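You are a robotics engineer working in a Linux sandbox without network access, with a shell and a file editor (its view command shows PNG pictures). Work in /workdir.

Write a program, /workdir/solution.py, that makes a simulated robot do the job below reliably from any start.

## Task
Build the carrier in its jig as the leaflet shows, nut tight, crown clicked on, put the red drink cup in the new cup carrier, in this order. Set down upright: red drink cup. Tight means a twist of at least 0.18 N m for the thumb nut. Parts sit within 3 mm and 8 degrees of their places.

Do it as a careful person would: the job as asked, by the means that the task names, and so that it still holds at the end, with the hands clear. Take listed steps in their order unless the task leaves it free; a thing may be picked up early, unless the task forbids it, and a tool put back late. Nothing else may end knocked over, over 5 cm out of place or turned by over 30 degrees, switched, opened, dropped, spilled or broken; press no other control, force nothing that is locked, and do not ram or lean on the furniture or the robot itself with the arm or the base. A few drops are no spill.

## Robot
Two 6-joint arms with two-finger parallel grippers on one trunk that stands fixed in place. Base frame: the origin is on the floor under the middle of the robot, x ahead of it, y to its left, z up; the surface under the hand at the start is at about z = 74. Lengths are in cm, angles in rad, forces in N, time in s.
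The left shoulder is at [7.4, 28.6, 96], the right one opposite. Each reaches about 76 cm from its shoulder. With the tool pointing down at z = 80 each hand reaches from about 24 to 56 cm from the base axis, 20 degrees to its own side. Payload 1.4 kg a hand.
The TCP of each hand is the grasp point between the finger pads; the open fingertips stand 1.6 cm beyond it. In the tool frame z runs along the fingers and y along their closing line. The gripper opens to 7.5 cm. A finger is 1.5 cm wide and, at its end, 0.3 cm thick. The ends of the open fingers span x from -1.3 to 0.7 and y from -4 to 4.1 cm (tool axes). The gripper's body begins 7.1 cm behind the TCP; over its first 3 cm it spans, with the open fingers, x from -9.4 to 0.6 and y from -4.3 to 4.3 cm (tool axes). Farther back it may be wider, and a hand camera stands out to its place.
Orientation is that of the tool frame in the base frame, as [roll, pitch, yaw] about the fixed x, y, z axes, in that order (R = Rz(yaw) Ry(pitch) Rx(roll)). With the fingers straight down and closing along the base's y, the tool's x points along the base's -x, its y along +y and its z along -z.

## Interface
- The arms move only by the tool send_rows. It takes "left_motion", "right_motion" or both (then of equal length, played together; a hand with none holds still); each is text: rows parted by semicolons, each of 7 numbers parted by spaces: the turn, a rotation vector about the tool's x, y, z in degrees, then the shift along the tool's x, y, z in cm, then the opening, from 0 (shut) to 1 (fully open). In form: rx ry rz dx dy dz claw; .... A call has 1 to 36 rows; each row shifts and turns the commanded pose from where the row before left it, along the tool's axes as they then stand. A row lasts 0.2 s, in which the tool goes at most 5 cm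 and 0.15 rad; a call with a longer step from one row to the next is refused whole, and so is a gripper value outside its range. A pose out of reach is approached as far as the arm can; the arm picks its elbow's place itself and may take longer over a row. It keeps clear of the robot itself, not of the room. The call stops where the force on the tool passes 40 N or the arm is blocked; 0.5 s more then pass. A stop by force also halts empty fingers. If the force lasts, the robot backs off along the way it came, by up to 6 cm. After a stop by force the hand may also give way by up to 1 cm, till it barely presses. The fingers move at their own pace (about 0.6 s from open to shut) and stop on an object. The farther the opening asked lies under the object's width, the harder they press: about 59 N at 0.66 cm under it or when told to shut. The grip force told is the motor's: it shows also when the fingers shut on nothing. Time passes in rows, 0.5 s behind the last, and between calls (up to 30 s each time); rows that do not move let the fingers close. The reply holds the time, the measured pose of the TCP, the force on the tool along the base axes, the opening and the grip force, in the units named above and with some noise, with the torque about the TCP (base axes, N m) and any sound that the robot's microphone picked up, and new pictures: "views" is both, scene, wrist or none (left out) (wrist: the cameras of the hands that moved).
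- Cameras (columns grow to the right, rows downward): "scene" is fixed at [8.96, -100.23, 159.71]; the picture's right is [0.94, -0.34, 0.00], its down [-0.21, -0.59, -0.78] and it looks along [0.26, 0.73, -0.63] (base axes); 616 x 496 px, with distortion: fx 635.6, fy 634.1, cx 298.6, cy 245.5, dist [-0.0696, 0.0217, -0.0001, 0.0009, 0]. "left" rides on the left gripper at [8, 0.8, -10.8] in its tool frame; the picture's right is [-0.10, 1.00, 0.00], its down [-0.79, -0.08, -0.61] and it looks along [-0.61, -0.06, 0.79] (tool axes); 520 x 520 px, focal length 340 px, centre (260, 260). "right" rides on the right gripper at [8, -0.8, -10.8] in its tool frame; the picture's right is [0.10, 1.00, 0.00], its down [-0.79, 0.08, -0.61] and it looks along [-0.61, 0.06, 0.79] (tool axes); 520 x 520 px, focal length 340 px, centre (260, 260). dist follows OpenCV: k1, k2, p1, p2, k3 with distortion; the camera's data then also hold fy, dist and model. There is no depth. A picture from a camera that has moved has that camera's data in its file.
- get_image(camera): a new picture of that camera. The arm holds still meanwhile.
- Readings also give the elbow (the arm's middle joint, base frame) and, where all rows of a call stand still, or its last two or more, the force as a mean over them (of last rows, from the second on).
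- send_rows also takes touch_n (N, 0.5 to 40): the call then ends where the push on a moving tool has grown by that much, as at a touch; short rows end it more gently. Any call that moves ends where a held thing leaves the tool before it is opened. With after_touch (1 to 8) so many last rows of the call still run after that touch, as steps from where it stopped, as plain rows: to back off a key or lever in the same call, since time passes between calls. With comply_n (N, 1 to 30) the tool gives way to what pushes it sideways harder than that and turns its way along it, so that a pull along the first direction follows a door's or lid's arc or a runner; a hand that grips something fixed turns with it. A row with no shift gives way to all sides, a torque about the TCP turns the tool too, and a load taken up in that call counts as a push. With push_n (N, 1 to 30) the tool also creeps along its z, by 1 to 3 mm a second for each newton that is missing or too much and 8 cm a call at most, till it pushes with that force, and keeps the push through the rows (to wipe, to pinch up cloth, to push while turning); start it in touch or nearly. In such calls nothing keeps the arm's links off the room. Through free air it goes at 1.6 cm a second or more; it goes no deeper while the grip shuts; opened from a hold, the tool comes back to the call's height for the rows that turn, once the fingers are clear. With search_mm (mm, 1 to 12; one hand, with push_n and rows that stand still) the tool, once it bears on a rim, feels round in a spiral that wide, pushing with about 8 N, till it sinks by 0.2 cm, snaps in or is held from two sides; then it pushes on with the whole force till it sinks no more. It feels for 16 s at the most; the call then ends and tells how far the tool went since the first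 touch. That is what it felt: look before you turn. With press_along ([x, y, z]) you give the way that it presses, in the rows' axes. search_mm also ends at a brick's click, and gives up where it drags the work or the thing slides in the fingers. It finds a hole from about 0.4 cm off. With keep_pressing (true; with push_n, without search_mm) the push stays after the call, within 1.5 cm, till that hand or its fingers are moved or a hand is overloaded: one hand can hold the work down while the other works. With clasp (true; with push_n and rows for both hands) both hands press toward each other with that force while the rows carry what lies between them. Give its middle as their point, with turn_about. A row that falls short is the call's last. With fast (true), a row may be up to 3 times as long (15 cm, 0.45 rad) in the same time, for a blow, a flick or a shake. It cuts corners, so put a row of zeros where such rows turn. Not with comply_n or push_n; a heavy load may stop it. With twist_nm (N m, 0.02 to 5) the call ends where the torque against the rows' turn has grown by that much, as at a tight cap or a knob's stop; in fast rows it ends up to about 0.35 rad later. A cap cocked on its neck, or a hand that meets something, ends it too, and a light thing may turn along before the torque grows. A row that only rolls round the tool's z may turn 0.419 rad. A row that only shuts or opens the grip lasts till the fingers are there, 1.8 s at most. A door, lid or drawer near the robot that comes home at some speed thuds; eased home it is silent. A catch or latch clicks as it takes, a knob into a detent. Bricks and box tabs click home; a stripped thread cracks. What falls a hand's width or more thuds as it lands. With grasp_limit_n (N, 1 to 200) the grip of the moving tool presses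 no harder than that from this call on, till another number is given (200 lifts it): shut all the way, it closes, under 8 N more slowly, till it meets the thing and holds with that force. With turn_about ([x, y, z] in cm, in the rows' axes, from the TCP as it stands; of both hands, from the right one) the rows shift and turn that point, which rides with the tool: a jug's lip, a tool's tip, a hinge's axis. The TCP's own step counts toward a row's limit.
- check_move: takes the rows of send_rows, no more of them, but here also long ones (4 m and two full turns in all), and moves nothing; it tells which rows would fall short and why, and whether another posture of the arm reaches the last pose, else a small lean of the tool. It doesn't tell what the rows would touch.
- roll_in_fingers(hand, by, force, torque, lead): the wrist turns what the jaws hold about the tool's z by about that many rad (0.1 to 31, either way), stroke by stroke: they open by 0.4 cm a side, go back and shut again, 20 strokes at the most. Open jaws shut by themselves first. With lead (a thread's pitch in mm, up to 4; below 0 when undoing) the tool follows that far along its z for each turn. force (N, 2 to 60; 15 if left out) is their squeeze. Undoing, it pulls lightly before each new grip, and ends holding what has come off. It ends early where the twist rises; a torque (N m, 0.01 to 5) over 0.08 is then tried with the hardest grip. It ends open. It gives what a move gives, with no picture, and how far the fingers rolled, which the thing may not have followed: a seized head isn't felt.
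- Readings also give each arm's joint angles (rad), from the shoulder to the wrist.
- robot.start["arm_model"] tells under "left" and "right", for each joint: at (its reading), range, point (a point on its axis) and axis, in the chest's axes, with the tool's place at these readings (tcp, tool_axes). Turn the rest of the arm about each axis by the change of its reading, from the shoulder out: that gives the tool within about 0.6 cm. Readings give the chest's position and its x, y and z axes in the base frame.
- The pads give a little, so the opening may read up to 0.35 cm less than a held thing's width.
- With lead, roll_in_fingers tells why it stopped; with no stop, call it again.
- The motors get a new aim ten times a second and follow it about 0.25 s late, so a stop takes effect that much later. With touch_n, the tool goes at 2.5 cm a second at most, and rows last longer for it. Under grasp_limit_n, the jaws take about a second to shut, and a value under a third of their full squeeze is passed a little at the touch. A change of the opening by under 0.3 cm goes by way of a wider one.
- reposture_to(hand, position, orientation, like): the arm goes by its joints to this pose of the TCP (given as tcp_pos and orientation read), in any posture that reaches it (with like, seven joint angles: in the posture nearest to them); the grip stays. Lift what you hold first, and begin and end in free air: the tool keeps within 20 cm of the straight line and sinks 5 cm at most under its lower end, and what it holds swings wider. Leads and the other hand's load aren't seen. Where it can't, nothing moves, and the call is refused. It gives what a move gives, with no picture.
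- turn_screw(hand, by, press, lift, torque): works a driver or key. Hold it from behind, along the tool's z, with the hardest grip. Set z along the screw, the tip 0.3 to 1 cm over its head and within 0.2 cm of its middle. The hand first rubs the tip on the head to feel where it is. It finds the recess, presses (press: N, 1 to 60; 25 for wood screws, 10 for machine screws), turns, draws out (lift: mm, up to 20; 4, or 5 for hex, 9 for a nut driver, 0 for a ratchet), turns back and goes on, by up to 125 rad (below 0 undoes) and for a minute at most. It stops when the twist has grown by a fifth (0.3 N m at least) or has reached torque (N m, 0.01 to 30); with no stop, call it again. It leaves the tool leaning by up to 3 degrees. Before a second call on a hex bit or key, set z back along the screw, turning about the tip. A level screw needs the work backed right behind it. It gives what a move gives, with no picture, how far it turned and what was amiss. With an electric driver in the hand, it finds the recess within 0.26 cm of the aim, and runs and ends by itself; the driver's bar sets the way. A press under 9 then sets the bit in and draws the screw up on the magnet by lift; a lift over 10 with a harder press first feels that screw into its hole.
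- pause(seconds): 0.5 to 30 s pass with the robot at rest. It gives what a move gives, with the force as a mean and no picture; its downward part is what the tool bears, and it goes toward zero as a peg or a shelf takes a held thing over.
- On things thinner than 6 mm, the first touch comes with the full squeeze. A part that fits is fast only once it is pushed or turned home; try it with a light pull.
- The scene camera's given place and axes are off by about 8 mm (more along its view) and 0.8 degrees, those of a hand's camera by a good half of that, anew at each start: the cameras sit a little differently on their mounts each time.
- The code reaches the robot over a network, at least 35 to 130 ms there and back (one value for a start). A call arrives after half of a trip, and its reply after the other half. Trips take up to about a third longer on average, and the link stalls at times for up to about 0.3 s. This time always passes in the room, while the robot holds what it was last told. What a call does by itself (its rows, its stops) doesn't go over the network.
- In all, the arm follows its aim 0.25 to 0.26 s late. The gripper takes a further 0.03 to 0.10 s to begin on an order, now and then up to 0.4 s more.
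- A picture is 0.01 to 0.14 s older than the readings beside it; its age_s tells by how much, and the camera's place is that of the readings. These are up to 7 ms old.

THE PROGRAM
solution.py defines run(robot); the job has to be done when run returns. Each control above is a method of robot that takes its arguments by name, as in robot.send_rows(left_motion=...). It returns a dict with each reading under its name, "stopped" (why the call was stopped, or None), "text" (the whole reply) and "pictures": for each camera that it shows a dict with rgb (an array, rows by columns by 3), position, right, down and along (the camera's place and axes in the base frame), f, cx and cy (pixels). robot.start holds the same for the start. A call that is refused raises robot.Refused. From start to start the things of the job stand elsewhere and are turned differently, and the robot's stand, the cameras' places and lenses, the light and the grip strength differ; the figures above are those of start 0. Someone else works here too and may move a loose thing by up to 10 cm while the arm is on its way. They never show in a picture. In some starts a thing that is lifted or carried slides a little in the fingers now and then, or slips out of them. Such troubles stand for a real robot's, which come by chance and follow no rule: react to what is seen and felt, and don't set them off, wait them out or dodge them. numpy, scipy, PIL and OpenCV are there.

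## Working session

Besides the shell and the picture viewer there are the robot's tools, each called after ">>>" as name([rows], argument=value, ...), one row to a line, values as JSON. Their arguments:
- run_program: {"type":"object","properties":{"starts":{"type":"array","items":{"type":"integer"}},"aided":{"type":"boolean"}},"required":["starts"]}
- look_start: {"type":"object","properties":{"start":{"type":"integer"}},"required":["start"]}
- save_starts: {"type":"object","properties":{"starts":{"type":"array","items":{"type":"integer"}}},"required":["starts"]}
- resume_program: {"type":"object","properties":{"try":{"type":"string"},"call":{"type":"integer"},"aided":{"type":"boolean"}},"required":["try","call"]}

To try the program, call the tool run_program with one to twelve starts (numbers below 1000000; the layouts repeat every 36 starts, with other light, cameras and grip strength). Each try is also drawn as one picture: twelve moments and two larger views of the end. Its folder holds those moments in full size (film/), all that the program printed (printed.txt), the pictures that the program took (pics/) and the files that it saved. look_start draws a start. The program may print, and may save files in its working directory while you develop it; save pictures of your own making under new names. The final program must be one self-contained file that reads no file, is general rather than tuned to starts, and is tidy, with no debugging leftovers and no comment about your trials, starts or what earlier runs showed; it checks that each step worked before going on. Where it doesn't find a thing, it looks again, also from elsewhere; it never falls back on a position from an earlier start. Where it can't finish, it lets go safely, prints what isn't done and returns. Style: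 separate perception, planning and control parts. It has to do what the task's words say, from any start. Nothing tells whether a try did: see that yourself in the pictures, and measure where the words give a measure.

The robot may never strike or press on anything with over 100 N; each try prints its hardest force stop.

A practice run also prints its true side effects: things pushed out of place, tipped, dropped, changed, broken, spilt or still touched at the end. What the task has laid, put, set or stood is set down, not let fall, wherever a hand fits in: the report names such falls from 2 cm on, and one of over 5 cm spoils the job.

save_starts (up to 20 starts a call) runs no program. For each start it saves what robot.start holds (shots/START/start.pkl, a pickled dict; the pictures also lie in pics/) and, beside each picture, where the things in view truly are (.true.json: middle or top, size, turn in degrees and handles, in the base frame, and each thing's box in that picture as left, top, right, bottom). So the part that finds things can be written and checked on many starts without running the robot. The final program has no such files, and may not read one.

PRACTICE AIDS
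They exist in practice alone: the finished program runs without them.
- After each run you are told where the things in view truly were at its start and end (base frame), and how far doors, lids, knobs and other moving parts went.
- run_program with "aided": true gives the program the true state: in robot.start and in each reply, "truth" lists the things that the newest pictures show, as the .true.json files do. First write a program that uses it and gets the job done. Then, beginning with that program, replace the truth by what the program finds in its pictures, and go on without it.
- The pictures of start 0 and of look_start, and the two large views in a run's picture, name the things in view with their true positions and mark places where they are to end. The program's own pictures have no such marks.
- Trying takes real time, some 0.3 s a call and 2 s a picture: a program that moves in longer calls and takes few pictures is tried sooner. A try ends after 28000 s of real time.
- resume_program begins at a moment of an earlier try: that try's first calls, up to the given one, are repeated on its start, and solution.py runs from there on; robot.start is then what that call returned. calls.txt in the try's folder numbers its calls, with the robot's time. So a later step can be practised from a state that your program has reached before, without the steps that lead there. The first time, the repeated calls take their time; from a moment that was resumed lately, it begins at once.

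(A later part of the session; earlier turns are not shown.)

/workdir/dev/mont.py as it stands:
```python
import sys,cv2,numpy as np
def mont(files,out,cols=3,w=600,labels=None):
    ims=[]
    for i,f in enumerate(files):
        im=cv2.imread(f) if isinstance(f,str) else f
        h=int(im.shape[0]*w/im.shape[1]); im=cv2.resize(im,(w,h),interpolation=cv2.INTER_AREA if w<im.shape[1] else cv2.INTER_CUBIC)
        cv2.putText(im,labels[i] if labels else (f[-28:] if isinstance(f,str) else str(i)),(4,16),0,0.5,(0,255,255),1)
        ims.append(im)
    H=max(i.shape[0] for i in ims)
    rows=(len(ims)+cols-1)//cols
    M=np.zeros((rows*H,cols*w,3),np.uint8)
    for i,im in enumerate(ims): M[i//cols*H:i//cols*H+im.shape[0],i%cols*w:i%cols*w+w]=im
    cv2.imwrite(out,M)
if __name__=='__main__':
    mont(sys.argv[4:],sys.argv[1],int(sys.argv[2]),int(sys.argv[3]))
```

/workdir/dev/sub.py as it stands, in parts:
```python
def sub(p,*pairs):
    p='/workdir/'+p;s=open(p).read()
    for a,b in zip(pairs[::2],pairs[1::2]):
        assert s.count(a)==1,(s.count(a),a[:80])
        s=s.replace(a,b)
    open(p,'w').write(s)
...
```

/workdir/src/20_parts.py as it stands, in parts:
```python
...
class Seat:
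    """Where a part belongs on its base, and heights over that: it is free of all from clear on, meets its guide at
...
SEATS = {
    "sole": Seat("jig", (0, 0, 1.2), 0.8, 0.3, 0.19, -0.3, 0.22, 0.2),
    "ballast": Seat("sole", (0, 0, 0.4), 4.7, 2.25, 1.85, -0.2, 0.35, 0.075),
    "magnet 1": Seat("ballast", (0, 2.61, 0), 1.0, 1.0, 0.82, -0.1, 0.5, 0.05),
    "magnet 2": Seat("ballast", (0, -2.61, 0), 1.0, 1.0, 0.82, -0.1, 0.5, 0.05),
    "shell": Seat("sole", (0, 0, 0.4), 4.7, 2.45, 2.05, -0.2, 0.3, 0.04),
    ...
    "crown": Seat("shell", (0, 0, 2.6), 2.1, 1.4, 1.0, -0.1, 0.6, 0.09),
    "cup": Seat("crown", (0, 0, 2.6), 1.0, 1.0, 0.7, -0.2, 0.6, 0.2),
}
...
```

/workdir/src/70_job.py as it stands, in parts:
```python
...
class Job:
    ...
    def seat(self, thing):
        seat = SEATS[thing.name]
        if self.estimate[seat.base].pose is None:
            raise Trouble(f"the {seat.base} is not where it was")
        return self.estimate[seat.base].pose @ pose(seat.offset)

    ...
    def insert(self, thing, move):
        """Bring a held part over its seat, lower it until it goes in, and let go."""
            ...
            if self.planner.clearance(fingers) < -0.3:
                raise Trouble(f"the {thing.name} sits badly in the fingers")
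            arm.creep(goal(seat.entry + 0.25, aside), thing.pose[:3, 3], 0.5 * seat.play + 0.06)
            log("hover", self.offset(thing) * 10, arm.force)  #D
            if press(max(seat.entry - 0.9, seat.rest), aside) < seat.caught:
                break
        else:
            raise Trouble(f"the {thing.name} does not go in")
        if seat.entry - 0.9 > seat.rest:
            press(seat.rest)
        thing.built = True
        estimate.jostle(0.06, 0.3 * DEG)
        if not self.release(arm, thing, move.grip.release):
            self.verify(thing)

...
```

```bash
cd /workdir; cat src/50_plan.py; cat dev/hooks.py; cat dev/build.py
```

```text
# ======================================================================================
# Planning: grips, free paths and places to look from
# ======================================================================================

TIP = np.array([0.05, 0.0, 1.7])


@dataclass
class Grip:
    """tool is the tool's pose in the part's frame; the widths are the part's and the fingers' beside it."""
    tool: np.ndarray
    width: float
    approach: float
    release: float
    cost: float = 0.0


def make_grip(point, yaw, pitch, roll, *widths, cost=0.0):
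    """The fingertips meet at point; roll leans the closing line."""
    turn = rot(yaw * DEG * Z) @ rot(roll * DEG * X) @ pointing(0, pitch * DEG)
    point = rot(yaw * DEG * Z) @ point
    return Grip(pose(point - turn @ TIP, turn), *widths, cost + (pitch / 22) ** 2 + (pitch < 0) * 0.3)


def grips(kind, pitches=range(-27, 39, 5)):
    """All the ways to hold a part. Round parts get one heading here, as any other is alike."""
    pitches, sides = (-45, -49) if kind == "cup" else pitches, (-1, 1)
    table = {
        "sole": [((0, 0, 0.7), yaw, 0, *((1.55, 3.6, 2.6) if yaw % 180 else (2.15, 4.2, 3.2))) for yaw in (0, 90, -90)],
        "ballast": [((0, 0, 0.05), yaw, 0, 5.2, 7.0, 6.2) for yaw in (90, -90)],
        "magnet": [((0, 0, 1.0), 0, 0, 1.6, 3.4, 2.0)],
        "shell": [((0, 5.16 * side, 2.65), 0, 0, 0.4, 2.0, 1.4) for side in sides],
        "washer": [((0, 0, -0.3), 0, 0, 3.2, 5.0, 4.0)],
        "nut": [((0, 0, 0.35), 0, 0, 2.6, 4.4, 3.4)],
        "crown": [((0, 3.6 * side, 2.75), 0, -19 * side, 0.9, 2.6, 2.0) for side in sides],
        "cup": [((-1.0, 0, 3.0), 0, 0, 6.5, FULL_OPENING, FULL_OPENING)],
    }
    return [make_grip(np.array(point), yaw, pitch, roll, *widths)
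            for point, yaw, roll, *widths in table[kind] for pitch in pitches]


def slant(tools):
    """The level way that a hand draws back for each cm it rises. One that reaches in under a rim goes along its fingers."""
    return (tools[..., :3, 2] / tools[..., 2, 2:3] - Z) * ramp(tools[..., 2, :1], 0.58, 0.66)


def gripper_points(hand, width):
    """Points on the fingers, the gripper's body and the camera, in tool axes."""
    points = []
    for z in (1.7, 1.2, 0.7, 0.2, -0.4, -1.0, -1.8, -2.7, -3.8, -5.0):
        back = np.interp(z, (-5, -2.7, 0.25, 1.7), (-6.3, -4.4, -1.96, -0.57))
        thick = np.interp(z, (-5, -1, 1.7), (2.4, 0.78, 0.32))
        for x in np.linspace(back, 0.5, 3 + int(-back / 1.2)):
            points += [(x, side * (width / 2 + y), z) for side in (-1, 1) for y in (0, thick)]
    points += itertools.product((-9.4, -6, -3, 0.6), (-4.6, -1.5, 1.5, 4.6), (-7.1, -10))
    return np.vstack([points, camera_mount(hand)[:3, 3] + list(itertools.product((-2, 2), repeat=3))])


@dataclass
class Move:
    """One way to carry a part: who holds it how, and how its frame is spun about its axis at both ends."""
    hand: str
    grip: Grip
    lift_spin: float
    set_spin: float
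    cost: float


class Planner:
    RISE = 6.0
    LEANS = np.array([43, 36, 25, 0, -20, -29, -35]) * DEG
    YAWS = np.arange(-180, 180, 20) * DEG

    def __init__(self, estimate):
        self.estimate, self.margin = estimate, 0.3

    def clearance(self, points, ignore=(), table=True):
        """How far these points (base frame) stay from the table and all resting things."""
        points = points.reshape(-1, 3)
        least = points[:, 2].min() - TABLE if table else 9.0
        for shape, place in [(t.shape, t.pose) for t in self.estimate.known() if not t.holder and t not in ignore]:
            near = points[(points[:, 2] < place[2, 3] + shape.height + 3)
                          & (np.hypot(*(points[:, :2] - place[:2, 3]).T) < 1.45 * shape.radius + 4)]
            if len(near):
                local = apply(inverse(place), near)
                least = min(least, *(-solid.depth(local).max() for solid in shape.solids))
        return least

    def room(self, hand, joints):
        """The angle left to the joints' limits or, at 10 cm a radian, to the robot's body."""
        kinematics = self.estimate.kinematics[hand]
        return np.minimum(kinematics.room(joints), np.nan_to_num(kinematics.body_gap(kinematics.forward(joints)) - self.margin) / 10)

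    def strain(self, hand, tools):
        """How awkward tool poses are for an arm; infinite where it cannot take them."""
        joints = self.estimate.readings(hand, tools)
        room = self.room(hand, joints)
        stretch = np.maximum(1.0 - joints[..., 2], 0)
        eyes = (tools @ camera_mount(hand))[..., :3, 3]
        blind = behind_deck(eyes, (tools @ pose(TIP))[..., :3, 3] - eyes, 1.0)
        cost = 5 * stretch ** 2 + 0.25 * joints[..., 5] ** 2 + 2 * (joints[..., 4] - np.pi / 2) ** 2 + blind
        return np.where(room > 0.05, cost + 0.05 / (abs(room) + 0.02), np.inf)

    def easiest(self, hand, tools, thing, width, need, extra=0.0):
        """Of a stack of tool poses, the cost and the index of the easiest one to come down on; thing is no obstacle."""
        costs = self.strain(hand, tools) + extra
        ways = Z + slant(tools)
        costs += 0.15 * sum(self.strain(hand, shifted(tools, self.RISE * way)) for way in (0.5 * Z, ways))
        points, best = gripper_points(hand, width), (np.inf, 0)
        for i in np.argsort(costs):
            if costs[i] >= best[0]:
                break
            swept = apply(tools[i], points) + np.array([0, 0.8, 2])[:, None, None] * ways[i]
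            room = self.clearance(swept[swept[..., 2] > swept[0, :, 2].min() + 0.3], [thing])
            if room > need:
                best = min(best, (costs[i] + 6 * max(0.5 - room, 0), i))
        return best

    def spins(self, thing, lifting):
        """The turns about its axis that leave a thing as it is. The washer's ledge leaves room on two sides only."""
        board = self.estimate["crown board"]
        board = board.last if board.pose is None else board.pose
        if thing.name == "washer" and lifting and board is not None and thing.pose[2, 3] > TABLE + 0.9 and gap(thing.pose, board) < 13:
            return heading(board) - heading(thing.pose) + np.array([0, -12, 12, -24, 24, 180, 168, 192]) * DEG
        return np.arange(0, 2 * np.pi - 1e-6, thing.shape.period or 10 * DEG)

    def moves(self, thing, start, goal):
        """The ways to carry a thing from start to goal in one grip, best first.

        To keep the cup level on its way, the wrist stays rolled to one side."""
        found, lifts, sets = [], self.spins(thing, True), self.spins(thing, False)
        starts, goals = (np.array([spun(place, spin) for spin in spins]) for place, spins in ((start, lifts), (goal, sets)))
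        for hand, grip, side in itertools.product(HANDS, grips(thing.kind), (1, -1) if thing.name == "cup" else (0,)):
            ends = starts @ grip.tool, goals @ grip.tool
            barred = [np.where(side * self.estimate.readings(hand, tools)[:, 5] < 0, np.inf, 0) for tools in ends]
            cost, first = self.easiest(hand, ends[0], thing if lean(start) < 15 * DEG else None, grip.approach, 0.1, barred[0])
            if cost < np.inf:
                more, last = self.easiest(hand, ends[1], thing, grip.release, 0.0, barred[1])
                if more < np.inf:
                    found.append(Move(hand, grip, lifts[first], sets[last], 0.5 * cost + more + grip.cost))
        return sorted(found, key=lambda move: move.cost)

    def any_grip(self, thing):
        """The easiest way to take up a thing that leans or is hemmed in, however it is then held. None if there is none."""
        spins, found = self.spins(thing, True), []
        starts = np.array([spun(thing.pose, spin) for spin in spins])
        for hand, grip in itertools.product(HANDS, grips(thing.kind, range(-47, 64, 5))):
            cost, first = self.easiest(hand, starts @ grip.tool, None, grip.approach, 0.0)
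            if cost < np.inf:
                found.append(Move(hand, grip, spins[first], 0.0, cost + grip.cost))
        return min(found, key=lambda move: move.cost, default=None)

    def free_spots(self, thing, near, count):
        """Some points of the bare table, between its edge and the leaflet; the roomiest and nearest first."""
        spots, chosen, reach, middle = [], [], thing.shape.radius + 1.0, self.estimate["jig"].pose[0, 3]
        ring = np.vstack([circle(radius).points[::3] for radius in (0.4 * reach, reach)])
        ring = np.c_[ring, np.full(len(ring), 0.6)]
        for x, y in itertools.product(np.arange(max(25, middle - APRON + 6), middle + 3, 2.0), np.arange(-44, 45, 2.0)):
            room = self.clearance(ring + (x, y, TABLE), [thing], table=False)
            if room > 0.5:
                spots.append((np.hypot(x - near[0], y - near[1]) + 4 * max(3 - room, 0), x, y))
        for _, x, y in sorted(spots):
            if len(chosen) < count and all(np.hypot(x - other[0], y - other[1]) > 5 for other in chosen):
                chosen.append(np.array([x, y, TABLE]))
        return chosen

    def relay(self, thing, goal):
        """A move to a place on the table from which another grip or hand takes the thing to its goal."""
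        options = []
        for spot in self.free_spots(thing, (36, goal[1, 3] / 2 + thing.pose[1, 3] / 4), 10):
            for turn in (heading(thing.pose), heading(goal))[:2 if thing.shape.period else 1]:
                place = pose(spot, rot(turn * Z))
                first = len(options) < 3 and gap(place, thing.pose) > 3 and self.moves(thing, thing.pose, place)
                second = first and self.moves(thing, place, goal)
                if second:
                    costs = first[0].cost, second[0].cost
                    options.append((max(costs), sum(costs), first[0], place))
        return min(options, key=lambda option: option[0])[1:] if options else (np.inf, None, None)

    def landings(self, thing, held, axes, spots):
        """Tool poses that put a held thing on the table: at each spot, with the given axes turned to each heading."""
        points = apply(pose(turn=axes) @ held, thing.shape.points)
        foot = np.r_[points.mean(0)[:2], points[:, 2].min()]
        return np.array([pose(spot, rot(yaw * Z)) @ pose(-foot, axes) for spot in spots for yaw in self.YAWS])

    def aside(self, thing):
        """A tool pose that sets a held thing down on the table, as level as can be; None if there is none."""
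        tool, place = self.estimate.tool(thing.holder), self.estimate.place(thing)
        spots = self.free_spots(thing, place[:2, 3], 8)
        for share in (1, 0.5, 0) if spots else ():
            axes = rot(share * np.cross(place[:3, 2], Z)) @ tool[:3, :3]
            tools = self.landings(thing, thing.pose, axes, spots)
            far = 0.1 * np.linalg.norm(tools[:, :2, 3] - tool[:2, 3], axis=1) + (1 - tools[:, :3, 1] @ tool[:3, 1])
            cost, best = self.easiest(thing.holder, tools, thing, 2 * thing.shape.radius * (thing.shape.radius < 4.5) + 2, 0.0, far)
            if cost < np.inf:
                return tools[best]
        return None

    def leaning(self, thing, place, pitch, endwise=False):
        """Tool poses that take a toppled part across its waist, or end to end, with the hand leaning by pitch."""
        waist = apply(place, (thing.shape.height / 2 if endwise else thing.shape.waist) * Z)
        foot = apply(place, thing.shape.points)[:, 2].min()
        along, tools = np.arctan2(place[1, 2], place[0, 2]) + endwise * np.pi / 2, []
        for yaw in (along, along + np.pi) if abs(place[2, 2]) < 0.96 else self.YAWS:
            axes = pointing(yaw, pitch)
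            tip = waist + 0.55 * axes[:, 2]
            tip[2] = max(tip[2], foot + 0.08 + 0.55 * abs(np.sin(pitch)))
            tools.append(pose(tip - axes @ TIP, axes))
        return np.array(tools)

    def toppled_grips(self, thing):
        """The grips that fit round a toppled part: (cost, hand, grip)."""
        for hand, pitch, endwise in itertools.product(HANDS, self.LEANS, (False, True)[:1 + (abs(thing.pose[2, 2]) < 0.3)]):
            tools = self.leaning(thing, thing.pose, pitch, endwise)
            width = thing.shape.height if endwise else 2 * thing.shape.radius
            for group in tools[:, None] if len(tools) == 2 else [tools]:
                for spare in (1.6, 0.8):
                    cost, best = self.easiest(hand, group, thing, width + spare, 0.06 * spare)
                    if cost < np.inf:
                        grip = Grip(inverse(thing.pose) @ group[best], width, width + spare, width + 1.6)
                        yield cost + 3 * (1.6 - spare), hand, grip
                        break

    def tumble(self, thing):
        """A move that turns a toppled part toward upright by leaning the hand, and the tool's pose to let go at.

        One such move turns it by a quarter at most: from upside down onto its side, or from there upright.
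        Where that cannot be, it brings the part to a roomier place."""
        options = []
        for (cost, hand, grip), last in itertools.product(self.toppled_grips(thing), self.LEANS):
            tilt = lean(pose(turn=pointing(0, last)) @ inverse(grip.tool)) / DEG
            tilt = min(tilt, 180 - tilt) if thing.shape.reversible else tilt
            left = tilt / 6 if tilt < 25 else 12 + abs(tilt - 90) / 6 if 70 < tilt < 108 else 30 if tilt > 170 else np.inf
            options.append((0.3 * cost + left, hand, grip, last, 70 < tilt < 108))
        spots, best = self.free_spots(thing, (thing.pose[:2, 3] + (34, 0)) / 2, 8), (np.inf, None, None)
        for cost, hand, grip, last, lying in sorted(options, key=lambda option: option[0]):
            if cost >= best[0] or not spots:
                break
            held = inverse(grip.tool)
            tools = self.landings(thing, held, pointing(0, last), spots)
            more, index = self.easiest(hand, tools, thing, grip.release, 0.1, self.raising(thing, tools @ held) if lying else 0.0)
            if cost + 0.3 * more < best[0]:
                best = cost + 0.3 * more, Move(hand, grip, 0, 0, cost), tools[index]
        return best[1:]

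    def raising(self, thing, places):
        """How awkward it would be to begin standing a part up that lies at each of these places."""
        tools = np.array([[self.leaning(thing, place, pitch)[side] for place in places] for pitch, side in ((36 * DEG, 1), (-35 * DEG, 0))])
        return np.min([self.strain(hand, stack) for hand in HANDS for stack in tools], axis=0)

    def stroke(self, place, height, busy):
        """A move that turns the fingertips clockwise about the vertical over a place, if as easy with the busy hand."""
        found = []
        for hand, pitch, half in itertools.product(HANDS, range(0, 31, 2), (50 * DEG, 35 * DEG)):
            grip = make_grip(height * Z, 0, pitch, 0, 2.6, 4.2, 4.2)
            outward = np.arctan2(*(place[:3, 3] - self.estimate.kinematics[hand].base)[1::-1])
            tools = np.array([pose(place[:3, 3] + rise * Z, rot((outward + share * half) * Z)) @ grip.tool
                              for rise in (0, 3) for share in (-1, 0, 1)])
            cost = self.strain(hand, tools).mean() + (pitch / 10) ** 2 - half + 0.4 * (hand != busy)
            found.append(Move(hand, grip, outward + half, outward - half, cost))
        return min(found, key=lambda move: move.cost)

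    def view(self, hand, point, distance, pitches=range(0, 36, 5), headings=(0, -20, 20, -45, 45)):
        """A tool pose whose camera has the point in the free part of its picture; None if there is none."""
        base = self.estimate.kinematics[hand].base
        outward, options = np.arctan2(*(point - base)[1::-1]), []
        for pitch, turn, far in itertools.product(pitches, headings, (1, 1.15, 1.35)):
            axes = pointing(outward + turn * DEG, pitch * DEG)
            eye = point - far * distance * axes @ [-np.sin(15 * DEG), 0, np.cos(15 * DEG)]
            tool = pose(eye - axes @ camera_mount(hand)[:3, 3], axes)
            options.append((0.4 * self.strain(hand, tool) + (pitch / 20) ** 2 + (turn / 45) ** 2 + 5 * (far - 1), tool))
        for cost, tool in sorted(options, key=lambda option: option[0]):
            if cost < np.inf and self.clearance(apply(tool, gripper_points(hand, FULL_OPENING))) > 2.5:
                return tool
        return None

    def line(self, hand, start, goal, step=1.0):
        """Joint readings along the straight way between two tool poses."""
        twist = twist_between(start, goal)
        count = int(max(np.linalg.norm(twist[3:]), 25 * np.linalg.norm(twist[:3])) / step) + 1
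        return self.estimate.readings(hand, np.array([nudged(start, twist * (i + 1) / count) for i in range(count)]))

    def across(self, hand, first, last, load):
        """Joint readings from one tool pose to another: by the joints, but with no dip and no tipping of the load."""
        estimate = self.estimate
        ends = estimate.readings(hand, np.array([first, last]))
        shares = np.linspace(0, 1, int(np.ptp(ends, axis=0).max() / 0.025) + 2)[:, None]
        plain = ends[0] + shares * (ends[1] - ends[0])
        tools = estimate.tool(hand, plain)
        if load:
            axes = unit((first @ load.pose)[:3, 2] * (1 - shares) + (last @ load.pose)[:3, 2] * shares)
            for tool, axis in zip(tools, axes):
                tool[:3, :3] = rot(np.cross((tool @ load.pose)[:3, 2], axis)) @ tool[:3, :3]
        tools[:, 2, 3] = np.maximum(tools[:, 2, 3], first[2, 3] + shares[:, 0] * (last[2, 3] - first[2, 3]))
        level = estimate.readings(hand, tools)
        for share in (1, 0.5, 0):
            joints = plain + share * np.nan_to_num(level - plain)
            if (self.room(hand, joints) > -0.02).all() and abs(np.diff(joints, axis=0)).max() < 0.12:
                return joints
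        return None

    def route(self, hand, goal, width):
        """Joint readings along a free way to a tool pose: up, across and down. None if there is none."""
        estimate = self.estimate
        start, body = estimate.tool(hand), gripper_points(hand, width)
        load = estimate.load(hand)
        if load:
            body = np.vstack([body, apply(load.pose, load.shape.points)])
        if self.room(hand, estimate.readings(hand, goal)) < -0.02:
            return None
        best = (-np.inf, None)
        floors = [apply(end, body)[:, 2].min() for end in (start, goal)]
        wanted = min(1.5, *(0.8 * self.clearance(apply(end, body)) for end in (start, goal)))
        low = [0, 3.5, 5, 6.5, 8] if load or gap(start, goal) < 6 else []
        for level in TABLE + np.array(low + [10, 12, 15, 7, 0]):
            ends = [self.raised(hand, end, level - floor) for end, floor in zip((start, goal), floors)]
            across = self.across(hand, *ends, load)
            if across is None:
                continue
            tools, count = estimate.tool(hand, across), len(across)
            if load and load.name == "cup" and max(map(lean, tools @ load.pose)) > 16 * DEG:
                continue
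            room = min(self.clearance(apply(tools[::2], body)),
                       self.clearance(apply(tools[count // 4:1 - count // 4 or None:2], body)) - (count > 8) * 0.5)
            path = np.vstack([self.line(hand, start, ends[0]), across, self.line(hand, ends[1], goal)])
            if np.isfinite(path).all() and room > best[0]:
                best = room, path
            if best[0] >= wanted:
                break
        return best[1] if best[0] > min(0.3, wanted) - 1e-3 else None

    def raised(self, hand, tool, rise):
        """The tool lifted by up to rise, drawn in or out where the arm needs that."""
        inward = unit((self.estimate.kinematics[hand].base - tool[:3, 3]) * [1, 1, 0])
        for share, draw in itertools.product((1, 0.7, 0.4), (0, 0.4, 0.8, -0.4, -0.8)):
            higher = shifted(tool, share * max(rise, 0) * (Z + draw * inward))
            if self.room(hand, self.estimate.readings(hand, higher)) > 0.02:
                return higher
        return tool


# ---------------- development hooks ----------------
import sys, os, json, pickle, time, traceback, copy
sys.path.insert(0, '/workdir/dev')
import ex
np.set_printoptions(precision=2, suppress=True, linewidth=200)
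_D = dict(n=0, t0=time.time(), robot=None, truth={})
_cut = 0
_LOG = open('log.txt', 'w')
TN={'carrier jig':'jig','carrier sole':'sole','ballast weight':'ballast','sensor magnet':'magnet','carrier shell':'shell','washer':'washer','thumb nut':'nut','carrier crown':'crown','red drink cup':'cup','crown parts board':'crown board','sole parts board':'sole board'}
def log(*a):
    a = [round(float(x), 2) if isinstance(x, (float, np.floating)) else x for x in a]
    print(f"{_D['n']:4d}", *a, file=_LOG, flush=True)
class _Rec(ex.Rec):
    def save(s, n, k, r):
        if n != 'start': _D['n'] += 1
        ex.Rec.save(s, n, k, r)
        snd = {a: b for a, b in r.items() if 'sound' in a or 'hear' in a}
        if snd: log('SOUND', snd)
def _overlay(S, pic):
    E = S.estimate; im = pic.rgb[..., ::-1].copy()
    for t in E.known():
        e = S.edges(pic, t, E.place(t))
        if len(e.points) < 1: continue
        o, c = e.measure(2.0)
        for u, ok in zip(e.pixels, (abs(o) < 1.1) & (c > .3)):
            cv2.circle(im, tuple(np.round(u * 4).astype(int)), 3, (255, 0, 255) if ok else (255, 255, 0), -1, cv2.LINE_AA, 2)
    return im
def debug_look(job, picture, seen):
    os.makedirs('ov', exist_ok=True)
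    cv2.imwrite(f"ov/{_D['n']:04d}.jpg", _overlay(job.sight, picture)[:420])
    E = job.estimate; out = ''
    tr = _D['robot'].last.get('truth') or []
    if isinstance(tr, dict): tr = [x for v in tr.values() for x in (v if isinstance(v, list) else [v])]
    for x in tr:
        if x['name'] == 'carrier jig': _D['jig'] = np.array(x['centre']) * [1, 1, 0] + [0, 0, 74]
    f = _D.get('focus')
    if f and f in E.things and E[f].pose is not None and 'jig' in _D and E['jig'].pose is not None:
        t = E[f]; P = E.place(t); m = apply(P, [.8 if f == 'sole' else 0, 0, t.shape.height / 2]) - E['jig'].pose[:3, 3]
        c = [x for x in tr if TN.get(x['name']) == f.rstrip(' 12')]
        if c:
            x = min(c, key=lambda x: np.linalg.norm(m + _D['jig'] - x['centre']))
            out = f"| {f} true {np.array(x['centre']) - _D['jig']} y{x['yaw'] + 90} t{x['tilt']} est {m} y{(heading(P) - heading(E['jig'].pose)) / DEG:.1f} t{lean(P) / DEG:.1f}"
    log('  look', picture.hand[0], ' '.join(('' if v else '-') + t.name.replace(' ', '')[:3] + t.name[-1] * (' ' in t.name) for t, v in seen.items() if v is not None and t.pose is not None), out)
    if os.path.exists('/workdir/dev/SAVE'): pickle.dump(_state(job), open(f"ov/{_D['n']:04d}.pkl", 'wb'))
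def _plain(v):
    if isinstance(v, dict): return all(_plain(k) and _plain(x) for k, x in v.items())
    if isinstance(v, (list, tuple, set)): return all(map(_plain, v))
    return v is None or isinstance(v, (np.ndarray, np.generic, float, int, str, bool))
def _objs(job):
    return dict(job=job, est=job.estimate, sight=job.sight, plan=job.planner, **{'arm ' + h: a for h, a in job.arms.items()}, **{'thing ' + n: t for n, t in job.estimate.things.items()})
def _state(job):
    return {k: {a: copy.deepcopy(v) for a, v in vars(o).items() if _plain(v) and a != 'reply'} for k, o in _objs(job).items()}
def debug_mark(job, name, move=None):
    log('=====', name, f"clock {_D['robot'].last['clock']:.0f} real {time.time() - _D['t0']:.0f}")
    if name in job.estimate.things: _D['focus'] = name
    if name in ('tighten', 'click'): _D['focus'] = dict(tighten='nut', click='crown')[name]
    m = move and dict(vars(move), grip=dict(vars(move.grip)))
    pickle.dump(dict(state=_state(job), n=_D['n'], start=_D['start'], name=name, move=m, focus=_D.get('focus'), jig=_D.get('jig')), open(f"ck_{_D['n']:04d}_{name.replace(' ', '_')}.pkl", 'wb'))
    stop = _D['cfg'].get('stop')
    if stop and name == stop: raise SystemExit
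_run = run
def run(robot):
    cfg = _D['cfg'] = json.load(open('/workdir/dev/cfg.json'))
    robot = _D['robot'] = _Rec(robot)
    try:
        if 'arm_model' in robot.start and robot.start['clock'] < 0.01:
            _D['start'] = {k: v for k, v in robot.start.items() if k != 'pictures'}
            if cfg.get('script'): exec(open(cfg['script']).read(), dict(globals(), job=Job(robot), robot=robot))
            else: _run(robot)
        else:
            ck = pickle.load(open(cfg['ck'], 'rb')); _D['n'] = ck['n']; open('n0', 'w').write(str(ck['n'])); _D['focus'] = ck['focus']
            if ck['jig'] is not None: _D['jig'] = ck['jig']
            robot.start = _D['start'] = ck['start']; job = Job(robot)
            for k, o in _objs(job).items(): vars(o).update(ck['state'][k])
            for a in job.arms.values(): a.reply = robot.last
            move = ck['move'] and Move(**dict(ck['move'], grip=Grip(**ck['move']['grip'])))
            if cfg.get('script'): exec(open(cfg['script']).read(), dict(globals(), job=job, move=move, robot=robot))
            else: job.build()
    except SystemExit: pass
    except Exception as e:
        log(traceback.format_exc()); print('EXC', repr(e)[:200])
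    log('END', f"clock {robot.last['clock']:.0f} real {time.time() - _D['t0']:.0f}")
import glob,sys,json
src=''.join(open(f).read() for f in sorted(glob.glob('/workdir/src/[0-9]*.py')))
if 'final' in sys.argv:
    src=''.join(l for l in src.splitlines(True) if not l.rstrip().endswith('#D'))
else:
    src+=open('/workdir/dev/hooks.py').read()
    json.dump(dict(a.split('=') for a in sys.argv[1:] if '=' in a),open('/workdir/dev/cfg.json','w'))
compile(src,'solution.py','exec')
open('/workdir/solution.py','w').write(src)
```

```bash
cd /workdir; for s in 2 7 8 12 13 14 15 16 17 20 21; do echo "== $s"; awk '/===== over cup/{f=1} f' runs/030_start$s/log.txt | grep -E "hover|pressed|seated|look" | tail -9 | sed -e 's/look r[^|]*|//' -e 's/look l[^|]*|//' | cut -c1-150; done
```

```text
== 2
 740 hover [-0.84  0.56  8.43] [-6.5 -2.1 -1.6]
 742    cup true [ 0.  -0.1 11.2] y125.0 t5 est [-0.06  0.08 11.25] y-18.2 t0.6
 742 pressed [-1.76 -0.4   3.78] [-0.1 -0.5  1.1]
 744    cup true [ 0.  -0.1 11.1] y125.0 t4 est [-0.02  0.1  11.21] y-18.2 t1.0
 744 pressed [-1.48 -0.11  3.31] [ 0.7 -0.2  2.7]
 748    cup true [ 0.1 -0.2 11. ] y125.0 t0 est [ 0.07 -0.16 10.89] y-18.3 t0.6
 748   seated? cup [-1.32 -2.24  0.14] 0.45 0.0
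 750    cup true [ 0.1 -0.2 11. ] y125.0 t0 est [ 0.12 -0.17 10.89] y-18.4 t0.4
 750   seated? cup [-0.79 -2.47  0.08] 0.22 0.0
== 7
 663 hover [-0.2  -1.54  9.41] [-0.6 -0.8 -0.6]
 665    cup true [-0.1  0.2 11. ] y176.0 t1 est [-0.06  0.09 11.09] y72.0 t0.9
 665 pressed [-1.45  1.08  1.4 ] [-0.5 -1.1  1. ]
 667    cup true [ 0.1  0.3 11. ] y176.0 t0 est [ 0.14  0.18 11.06] y71.8 t0.2
 667 pressed [0.77 2.69 1.12] [ 1.9  4.5 -2.4]
 671    cup true [ 0.   0.4 11. ] y174.0 t0 est [ 0.01  0.4  11.18] y71.6 t0.7
 671   seated? cup [-0.92  3.38  2.17] 0.64 0.0
 673    cup true [ 0.   0.4 11. ] y174.0 t0 est [ 0.06  0.37 10.98] y71.7 t0.4
 673   seated? cup [-0.46  3.3   0.11] 0.21 0.0
== 8
 722 hover [-0.31 -0.12 12.24] [ 0.4 -0.5 -0.1]
 724    cup true [ 0.   0.  11.2] y172.0 t1 est [-0.15 -0.02 11.17] y59.1 t0.1
 724 pressed [0.64 0.31 2.  ] [-0.3  0.   0.2]
 726    cup true [ 0.1  0.  11. ] y172.0 t1 est [-0.07 -0.04 11.02] y59.1 t0.4
 726 pressed [1.91 0.04 0.49] [-0.3  0.9  0.7]
 730    cup true [ 0.1 -0.1 11. ] y172.0 t0 est [-0.05 -0.07 11.11] y59.1 t0.2
 730   seated? cup [0.59 0.54 1.48] 0.15 0.0
 732    cup true [ 0.1 -0.1 11. ] y172.0 t0 est [-0.03 -0.08 10.97] y59.3 t0.4
 732   seated? cup [0.69 0.39 0.05] 0.16 0.0
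== 12
 622 hover [ 0.12  0.24 13.92] [-2.  -3.4 -1.3]
 624    cup true [ 0.  -0.1 11.1] y196.0 t3 est [ 0.14 -0.14 11.11] y90.5 t0.2
 624 pressed [-0.16 -2.22  2.29] [-1.8 -0.4  0.5]
 626    cup true [ 0.  -0.1 11.1] y196.0 t3 est [ 0.17 -0.14 11.07] y90.5 t0.3
 626 pressed [ 0.2  -2.1   1.85] [-2.6 -4.4  1.2]
 630    cup true [-0.2  0.  11. ] y194.0 t0 est [-0.04 -0.04 10.97] y90.5 t1.3
 630   seated? cup [-1.59 -0.45  0.95] 1.32 0.0
 632    cup true [-0.2  0.  11. ] y194.0 t0 est [-0.02 -0.05 10.88] y90.7 t0.4
 632   seated? cup [-1.71 -0.12  0.04] 0.28 0.0
== 13
 657 hover [-0.98  4.02 11.65] [ 0.1 -0.2 -1.3]
 659    cup true [ 0.   0.2 11. ] y70.0 t1 est [ 0.05  0.21 11.06] y49.4 t0.7
 659 pressed [0.51 2.47 1.16] [0.6 1.4 0.3]
 661    cup true [ 0.1  0.1 11. ] y70.0 t0 est [ 0.17  0.13 11.05] y49.5 t1.2
 661 pressed [2.63 1.49 1.02] [-0.4  1.9  1. ]
 665    cup true [ 0.1  0.2 11. ] y69.0 t0 est [ 0.11  0.11 11.05] y49.7 t0.5
 665   seated? cup [ 1.16 -0.43  1.04] 0.77 0.0
 667    cup true [ 0.1  0.2 11. ] y69.0 t0 est [ 0.14  0.13 10.96] y49.6 t0.2
 667   seated? cup [ 1.72 -0.18  0.12] 0.12 0.0
== 14
1099 hover [-0.81 -0.31 10.85] [ 0.3 -0.4 -3.4]
1101    cup true [-0.2 -0.1 11.1] y9.0 t2 est [-0.27 -0.09 11.24] y49.7 t0.7
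1101 pressed [-0.46 -1.58  2.57] [-0.5 -0.7  0.2]
1103    cup true [-0.1  0.  11. ] y9.0 t1 est [-0.18  0.04 11.1 ] y49.7 t0.5
1103 pressed [0.18 0.33 1.24] [-3.1 -6.6  0.5]
1107    cup true [ 0.  0. 11.] y9.0 t0 est [-0.13 -0.01 11.16] y49.8 t0.2
1107   seated? cup [-0.05  0.21  1.77] 0.25 0.0
1109    cup true [ 0.  0. 11.] y9.0 t0 est [-0.1  -0.04 10.98] y49.8 t0.1
1109   seated? cup [-0.1  -0.26  0.02] 0.22 0.0
== 15
 667 hover [-1.12 -0.79 13.19] [-5.4 -0.6 -1.2]
 669    cup true [ 0.2  0.  11.2] y161.0 t3 est [ 0.07  0.02 11.2 ] y52.1 t0.1
 669 pressed [ 1.06 -0.86  2.45] [-0.1 -0.8  0.1]
 671    cup true [ 0.2  0.1 11.1] y161.0 t3 est [ 0.13  0.12 11.08] y52.0 t0.3
 671 pressed [2.79 0.46 1.29] [ 0.4 -0.5  0.6]
 675    cup true [ 0.3  0.1 11. ] y161.0 t0 est [ 0.24  0.09 11.09] y52.1 t0.3
 675   seated? cup [ 2.95 -0.79  1.41] 0.27 0.0
 677    cup true [ 0.3  0.1 11. ] y161.0 t0 est [ 0.27  0.09 10.99] y52.2 t0.2
 677   seated? cup [ 3.43 -0.68  0.18] 0.08 0.0
== 16
 746 hover [-1.32 -0.14 12.33] [-0.6  1.2  0.6]
 748    cup true [-0.1  0.  11. ] y102.0 t0 est [-0.07 -0.02 10.9 ] y60.8 t0.3
 748 pressed [-0.06 -0.14 -0.49] [-0.4  0.8  0. ]
 750    cup true [ 0.  0. 11.] y102.0 t0 est [-0.02 -0.11 10.88] y60.7 t0.1
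 750 pressed [ 0.55 -0.41 -0.67] [ 2.2  3.3 -1.8]
 755   seated? cup [ 0.68 -0.09 -0.66] 0.09 0.0
 755   seated? cup [ 0.68 -0.09 -0.66] 0.09 0.0
 758    cup true [-0.1  0.4 11. ] y93.0 t0 est [-0.21  0.33 11.14] y60.6 t1.9
 758   seated? cup [-1.84  3.24  1.88] 1.92 0.0
== 17
 680 hover [-1.22  0.32 11.7 ] [ 0.9 -0.8 -0.3]
 682    cup true [-0.1  0.  11.1] y227.0 t1 est [-0.08  0.01 10.98] y59.2 t0.6
 682 pressed [-2.11  0.04  0.83] [ 0.4 -2.  -0.4]
 684    cup true [ 0.   0.1 11. ] y227.0 t1 est [ 0.06  0.08 10.86] y59.2 t0.4
 684 pressed [-0.27  1.23 -0.35] [-1.1 -0.5 -0.3]
 688    cup true [ 0.1  0.1 11. ] y227.0 t0 est [ 0.11  0.04 11.09] y59.3 t0.3
 688   seated? cup [ 0.7  -0.43  1.96] 0.11 0.0
 690    cup true [ 0.1  0.1 11. ] y227.0 t0 est [ 0.16  0.04 10.92] y59.1 t0.1
 690   seated? cup [ 0.45 -1.17  0.17] 0.13 0.0
== 20
 625 hover [-0.53 -0.37 11.  ] [-0.8 -1.9 -1. ]
 627    cup true [-0.2 -0.2 11. ] y185.0 t1 est [-0.16 -0.26 10.98] y81.6 t0.6
 627 pressed [-0.62 -2.97  0.88] [-0.9 -0.1  1.8]
 629    cup true [-0.1  0.  11. ] y185.0 t0 est [-0.07 -0.06 10.92] y81.8 t0.4
 629 pressed [ 0.24 -0.84  0.3 ] [-3.1 -4.7  1.1]
 633    cup true [ 0.   0.1 11. ] y185.0 t0 est [ 0.01  0.04 11.1 ] y81.6 t0.3
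 633   seated? cup [ 0.41 -0.71  2.03] 0.2 0.0
 635    cup true [ 0.   0.1 11. ] y185.0 t0 est [ 0.06  0.02 10.92] y81.4 t0.2
 635   seated? cup [ 0.02 -1.17  0.11] 0.02 0.0
== 21
 669 hover [ 0.91 -2.54 10.89] [-0.5  1.5 -0.6]
 671    cup true [-0.1 -0.2 11. ] y180.0 t1 est [-0.18 -0.17 10.91] y38.4 t0.9
 671 pressed [-1.5  -2.93 -0.06] [-0.5 -0.8 -0.2]
 673    cup true [-0.1 -0.1 11. ] y180.0 t1 est [-0.13 -0.04 10.91] y38.4 t0.4
 673 pressed [-1.   -1.37 -0.07] [-0.2 -1.4  1.5]
 677    cup true [ 0.1 -0.3 11. ] y183.0 t0 est [ 0.11 -0.11 11.05] y38.9 t2.7
 677   seated? cup [ 2.22 -0.54  1.41] 2.44 0.0
 679    cup true [ 0.1 -0.3 11. ] y183.0 t0 est [ 0.11 -0.1  10.93] y38.9 t0.9
 679   seated? cup [ 1.74 -1.18  0.06] 0.37 0.0
```

```bash
cd /workdir; cat dev/lg.sh dev/sum.sh dev/sub.py; bash dev/lg.sh 030 16 748 760 | cut -c1-260; sed -n '750,757p' runs/030_start16/calls.txt | cut -c1-300; cat dev/lib.py
```

```text
# lg.sh run start from to
awk -v a=$3 -v b=$4 '$1>=a && $1<=b' /workdir/runs/$1_start$2/log.txt | grep -v "${5:-settle\|orient}" | sed 's/look \(.\) .*| [a-z 12]* true/\1 T/; s/ y[-0-9.]* t/ t/g' | tr -s ' ' | sed 's/\[ /[/g; s/ \]/]/g' | cut -c1-110
for d in /workdir/runs/$1_start${2:-*}; do echo "## ${d##*/}"; awk '
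/=====/ && !/over/ {printf "%s%s| %s %s ", (h>1?"x" h " ":""), q, $1, substr($3,1,4); h=0; q=""}
/ hover /{h++}
/ move /{printf "%s ", substr($(NF-2),1,1) int($NF)}
/ seated\? /{s=$0; sub(/.*\[/,"",s); sub(/\]/,"",s); n=split(s,a," "); q=sprintf("(%.1f %.1f %.0f) ",sqrt(a[1]^2+a[2]^2),a[3],a[4])}
/ tight /{s=$0; sub(/.*\[/,"",s); sub(/\]/,"",s); n=split(s,a," "); printf "z%.1f ",a[3]}
/SOUND/{s=$0; gsub(/.*: .|.}/,"",s); printf "<%s %s> ", $1, s; next}
/TROUBLE|lost|relay|Error|END|flip|NOTE/ && !/lost (sole|crown) board/{s=$0; gsub(/ +/," ",s); sub(/TROUBLE (the )?/,"!",s); printf "{%s} ", substr(s,2,80)}
END{print q}' $d/log.txt; done
def sub(p,*pairs):
    p='/workdir/'+p;s=open(p).read()
    for a,b in zip(pairs[::2],pairs[1::2]):
        assert s.count(a)==1,(s.count(a),a[:80])
        s=s.replace(a,b)
    open(p,'w').write(s)
def cut(p,a,b,new):
    p='/workdir/'+p;s=open(p).read()
    assert s.count(a)==1,(s.count(a),a)
    i=s.index(a);j=s.index(b,i+1) if b else len(s)
    open(p,'w').write(s[:i]+new+s[j:])
 748 r T [-0.1 0. 11.] t0 est [-0.07 -0.02 10.9] t0.3
 748 pressed [-0.06 -0.14 -0.49] [-0.4 0.8 0.]
 750 r T [0. 0. 11.] t0 est [-0.02 -0.11 10.88] t0.1
 750 pressed [0.55 -0.41 -0.67] [2.2 3.3 -1.8]
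 753 TROUBLE row 2 (row 2: joint 4 at its end (1 is at the shoulder); short by 0.6 cm and 0.0 rad)
 755 seated? cup [0.68 -0.09 -0.66] 0.09 0.0
 755 seated? cup [0.68 -0.09 -0.66] 0.09 0.0
 758 r T [-0.1 0.4 11.] t0 est [-0.21 0.33 11.14] t1.9
 758 seated? cup [-1.84 3.24 1.88] 1.92 0.0
 758 END clock 1274 real 1726
750 1256.8 s send_rows
751 1258.6 s send_rows
752 1262.5 s send_rows
753 1263.5 s send_rows
754 1264.2 s send_rows
755 1266.6 s send_rows
756 1267.6 s reposture_to
757 1273.4 s send_rows
import sys,glob,time; sys.path.insert(0,'/workdir/dev')
import ex,kin0
from mont import mont
for _f in sorted(glob.glob('/workdir/src/[0-9]*.py')): exec(compile(open(_f).read(),_f,'exec'))
np.set_printoptions(precision=2,suppress=True,linewidth=170)
def overlay(S,pic,things=None,z=1):
    E=S.estimate;im=cv2.resize(pic.rgb[...,::-1].copy(),None,fx=z,fy=z,interpolation=cv2.INTER_CUBIC)
    for t in things or E.known():
        if t.pose is None: continue
        e=S.edges(pic,t,E.place(t))
        if len(e.points)<1: continue
        o,c=e.measure(2.0)
        for u,ok in zip(e.pixels,(abs(o)<1.1)&(c>.3)):
            cv2.circle(im,tuple(np.round(((u+.5)*z-.5)*4).astype(int)),4,(255,0,255) if ok else (255,255,0),-1,cv2.LINE_AA,2)
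    return im
TN={'carrier jig':'jig','carrier sole':'sole','ballast weight':'ballast','sensor magnet':'magnet','carrier shell':'shell','washer':'washer','thumb nut':'nut','carrier crown':'crown','red drink cup':'cup','crown parts board':'crown board','sole parts board':'sole board'}
def terr(t,place,truth):
    c=[x for x in truth if TN.get(x['name'])==t.name.rstrip(' 12')]
    if not c: return None
    m=apply(place,[.8 if t.name=='sole' else 0,0,t.shape.height/2+(.4 if t.name=='crown board' else 0)])
    x=min(c,key=lambda x:np.linalg.norm(m-x['centre']))
    return np.r_[m-x['centre'],wrap(heading(place)-(x['yaw']+90)*DEG,t.shape.period)/DEG if t.shape.period else 0,lean(place)/DEG-x['tilt']]
import pickle,functools
def log(*a): pass
def debug_look(*a): pass
@functools.lru_cache(4)
def rec(run): return ex.load(run)
def restore(run,n):
    """estimate, sight and picture as they were after the look of call n"""
    L=rec(run);ck=sorted(glob.glob(f'/workdir/runs/{run}/ck_*.pkl'));c=pickle.load(open(ck[0],'rb')) if ck else None
    st=c['start'] if c else L[0][2];off=0
    if 'arm_model' not in L[0][2] or L[0][2]['clock']>0.01: off=int(open(f'/workdir/runs/{run}/n0').read())
    S=pickle.load(open(f'/workdir/runs/{run}/ov/{n:04d}.pkl','rb'));E=Estimate(st);vars(E).update(S['est'])
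    for k,t in E.things.items(): vars(t).update(S['thing '+k])
    d=L[n-off][2];h,p=list(d['pictures'].items())[0];pic=Picture(p,h,d[h+'_width']);pic.mask_gripper(E.mount(h));pic.mask_deck(E.camera(h))
    return E,Sight(E),pic,d
def looks(run): return [int(f[-8:-4]) for f in sorted(glob.glob(f'/workdir/runs/{run}/ov/*.pkl'))]
def zoomed(S,pic,t,size=480,pad=1.25,gain=1):
    E=S.estimate;P=E.place(t);cam=E.camera(pic.hand);u=pic.project(cam,apply(P,t.shape.points))
    c=(u.min(0)+u.max(0))/2;r=(u.max(0)-u.min(0)).max()/2*pad+4;z=size/2/r
    M=np.array([[z,0,size/2-z*c[0]],[0,z,size/2-z*c[1]]])
    im=cv2.warpAffine(np.clip(pic.rgb[...,::-1]*float(gain),0,255).astype(np.uint8),M,(size,size),flags=cv2.INTER_CUBIC)
    e=S.edges(pic,t,P)
    if len(e.points):
        o,cl=e.measure(2.0)
        for p,ok in zip(e.pixels@M[:,:2].T+M[:,2],(abs(o)<1.1)&(cl>.3)): cv2.circle(im,tuple(np.round(p*4).astype(int)),5,(255,0,255) if ok else (255,255,0),-1,cv2.LINE_AA,2)
    return im
```

```bash
cd /workdir; python3 - <<'E'
import sys; sys.path.insert(0,'dev')
from sub import *
sub('src/20_parts.py','"cup": Seat("crown", (0, 0, 2.6), 1.0, 1.0, 0.7, -0.2, 0.6, 0.2),','"cup": Seat("crown", (0, 0, 2.6), 1.0, 0.9, 0.7, 0.0, 0.6, 0.1),')
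sub('src/70_job.py','if seat.entry - 0.9 > seat.rest:','if seat.entry - 1.0 > seat.rest:')
E
python3 - <<'E'
import sys; sys.path.insert(0,'/workdir/dev')
from lib import *
for n,s in SEATS.items(): print(n, s.entry-0.9, s.rest, s.entry-1.0>s.rest, s.entry-0.9>s.rest)
E
```

```text
sole -0.6000000000000001 -0.3 False False
ballast 1.35 -0.2 True True
magnet 1 0.09999999999999998 -0.1 True True
magnet 2 0.09999999999999998 -0.1 True True
shell 1.5500000000000003 -0.2 True True
washer 1.3000000000000003 0.4 True True
nut 0.7999999999999999 0.6 True True
crown 0.4999999999999999 -0.1 True True
cup 0.0 0.0 False False
```

```bash
cd /workdir; sed -i 's/if seat.entry - 1.0 > seat.rest:/if seat.entry - 0.9 > seat.rest:/' src/70_job.py; python3 -c "print(0.9-0.9>0.0)"; python3 dev/build.py; rm -rf dev/src_031; cp -r src dev/src_031; ls dev/SAVE; df -h /workdir | tail -1; du -sh runs
```

```text
False
dev/SAVE
/dev/vda        252G  7.3G   74G   9% /
5.7G	runs
```

>>> run_program(starts=[22,23,14,19], aided=true)

```text
start 22: the program ran to its end; ended at 1332 s after 818 calls; force stops 0; side effects: none; picture: runs/031_start22/film.png
truly, at the start (base frame, cm): carrier jig middle [49.5, 15.0, 74.8], turned -90.0 degrees; carrier sole middle [53.3, 49.4, 77.7], turned -99.0 degrees; ballast weight middle [41.1, 50.9, 75.7], turned -99.0 degrees; sensor magnet middle [32.9, 19.8, 75.0], turned -176.0 degrees; sensor magnet middle [32.8, 9.1, 75.0], turned -65.0 degrees; carrier shell middle [51.5, 35.7, 77.2], turned -99.0 degrees; washer middle [41.5, -0.5, 76.2], turned -83.0 degrees; thumb nut middle [35.3, 14.5, 74.8], turned -98.0 degrees; carrier crown middle [60.7, -1.9, 77.0], turned -15.0 degrees; red drink cup middle [43.3, -23.8,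 78.1], turned -150.0 degrees; new cup carrier top [60.7, -1.9, 77.8], turned -15.0 degrees; crown parts board middle [48.8, -3.1, 75.0], turned -83.0 degrees; sole parts board middle [47.5, 43.2, 74.6], turned -99.0 degrees
truly, at the end (base frame, cm): carrier jig middle [49.5, 15.0, 74.8], turned -90.0 degrees; carrier shell middle [49.6, 14.9, 77.6], turned -126.0 degrees; carrier crown middle [49.6, 14.9, 80.0], turned -57.0 degrees; red drink cup middle [49.5, 14.7, 85.0], turned -118.0 degrees; crown parts board middle [48.8, -3.1, 75.0], turned -83.0 degrees; sole parts board middle [47.5, 43.2, 74.6], turned -99.0 degrees; carrier leaflet middle [80.5, 8.7, 87.3], turned -95.0 degrees

start 23: the program ran to its end; ended at 316 s after 143 calls; force stops 0; side effects: none; picture: runs/031_start23/film.png
truly, at the start (base frame, cm): carrier jig middle [54.5, 10.0, 74.8], turned -90.0 degrees; carrier sole middle [58.5, 39.8, 77.7], turned -89.0 degrees; ballast weight middle [46.3, 39.0, 75.7], turned -89.0 degrees; sensor magnet middle [37.5, 21.8, 75.0], turned -172.0 degrees; sensor magnet middle [37.7, 37.7, 75.0], turned 92.0 degrees; carrier shell middle [59.3, 26.0, 77.2], turned -89.0 degrees; washer middle [45.5, -5.0, 76.2], turned -90.0 degrees; thumb nut middle [40.1, 12.5, 74.8], turned -118.0 degrees; carrier crown middle [42.0, -24.0, 75.8], turned 125.0 degrees; red drink cup middle [66.8, -30.5, 78.1], turned 24.0 degrees; new cup carrier top [42.0, -24.0, 76.6], turned 125.0 degrees; crown parts board middle [52.5, -8.5, 75.0], turned -90.0 degrees; sole parts board middle [53.9, 32.7, 74.6], turned -89.0 degrees
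truly, at the end (base frame, cm): carrier jig middle [54.5, 10.0, 74.8], turned -90.0 degrees; carrier sole middle [55.3, 9.9, 77.8], turned -90.0 degrees; ballast weight middle [46.7, 30.9, 75.7], turned -90.0 degrees; sensor magnet middle [37.5, 21.8, 75.0], turned -172.0 degrees; sensor magnet middle [37.7, 37.7, 75.0], turned 92.0 degrees; carrier shell middle [59.3, 26.0, 77.2], turned -89.0 degrees; thumb nut middle [40.1, 12.5, 74.8], turned -118.0 degrees; carrier crown middle [42.0, -24.0, 75.8], turned 125.0 degrees; red drink cup middle [66.8, -30.5, 78.1], turned 24.0 degrees; new cup carrier top [42.0, -24.0, 76.6], turned 125.0 degrees; sole parts board middle [53.9, 32.7, 74.6], turned -89.0 degrees
Not done: ballast, magnet 1, magnet 2, shell, washer, nut, crown, cup (no grip takes the ballast).

start 14: the program ran to its end; ended at 1208 s after 695 calls; force stops 0; side effects: none; picture: runs/031_start14/film.png
truly, at the start (base frame, cm): carrier jig middle [49.5, 5.0, 74.8], turned -90.0 degrees; carrier sole middle [53.3, 34.7, 77.7], turned -96.0 degrees; ballast weight middle [41.0, 35.5, 75.7], turned -96.0 degrees; sensor magnet middle [40.5, 25.5, 75.4], turned -96.0 degrees; sensor magnet middle [31.7, 30.4, 75.0], turned 33.0 degrees; carrier shell middle [52.3, 20.9, 77.2], turned -96.0 degrees; washer middle [46.1, -13.7, 76.2], turned -100.0 degrees; thumb nut middle [32.4, 5.9, 74.8], turned 15.0 degrees; carrier crown middle [57.5, -19.2, 77.0], turned 170.0 degrees; red drink cup middle [62.5, -38.4, 78.1], turned -132.0 degrees; new cup carrier top [57.5, -19.2, 77.8], turned 170.0 degrees; sole parts board middle [47.8, 28.2, 74.6], turned -96.0 degrees; crown parts board middle [52.4, -18.3, 75.0], turned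 -100.0 degrees
truly, at the end (base frame, cm): carrier jig middle [49.5, 5.0, 74.8], turned -90.0 degrees; carrier shell middle [49.4, 5.1, 77.6], turned -134.0 degrees; carrier crown middle [49.4, 5.1, 80.0], turned -151.0 degrees; red drink cup middle [49.3, 5.3, 85.0], turned -88.0 degrees; new cup carrier top [49.4, 5.1, 80.8], turned -151.0 degrees; crown parts board middle [52.4, -18.3, 75.0], turned -100.0 degrees; sole parts board middle [47.8, 28.2, 74.6], turned -96.0 degrees

start 19: the program ran to its end; ended at 1263 s after 763 calls; force stops 0; side effects: none; picture: runs/031_start19/film.png
truly, at the start (base frame, cm): carrier jig middle [44.5, 15.0, 74.8], turned -90.0 degrees; carrier sole middle [51.0, 49.2, 77.7], turned -75.0 degrees; ballast weight middle [39.2, 45.5, 75.7], turned -75.0 degrees; sensor magnet middle [30.7, 17.8, 75.0], turned 100.0 degrees; sensor magnet middle [29.7, 11.5, 75.0], turned 37.0 degrees; carrier shell middle [54.9, 36.0, 77.2], turned -75.0 degrees; washer middle [33.4, -1.4, 76.2], turned -92.0 degrees; thumb nut middle [35.7, -17.9, 74.8], turned -53.0 degrees; carrier crown middle [55.5, -4.8, 76.5], turned -126.0 degrees; red drink cup middle [49.4, -20.4, 78.1], turned -160.0 degrees; new cup carrier top [55.6, -4.8, 77.3], turned -126.0 degrees; crown parts board middle [40.2, -5.2, 75.0], turned -92.0 degrees; sole parts board middle [48.2, 41.2, 74.6], turned -75.0 degrees
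truly, at the end (base frame, cm): carrier jig middle [44.5, 15.0, 74.8], turned -90.0 degrees; carrier sole middle [45.3, 15.0, 77.7], turned -91.0 degrees; carrier shell middle [44.6, 15.0, 77.6], turned -125.0 degrees; carrier crown middle [44.6, 15.0, 80.0], turned -103.0 degrees; red drink cup middle [44.8, 15.0, 85.0], turned -141.0 degrees; new cup carrier top [44.6, 15.0, 80.8], turned -103.0 degrees; crown parts board middle [40.2, -5.2, 75.0], turned -92.0 degrees; sole parts board middle [48.2, 41.2, 74.6], turned -75.0 degrees
```

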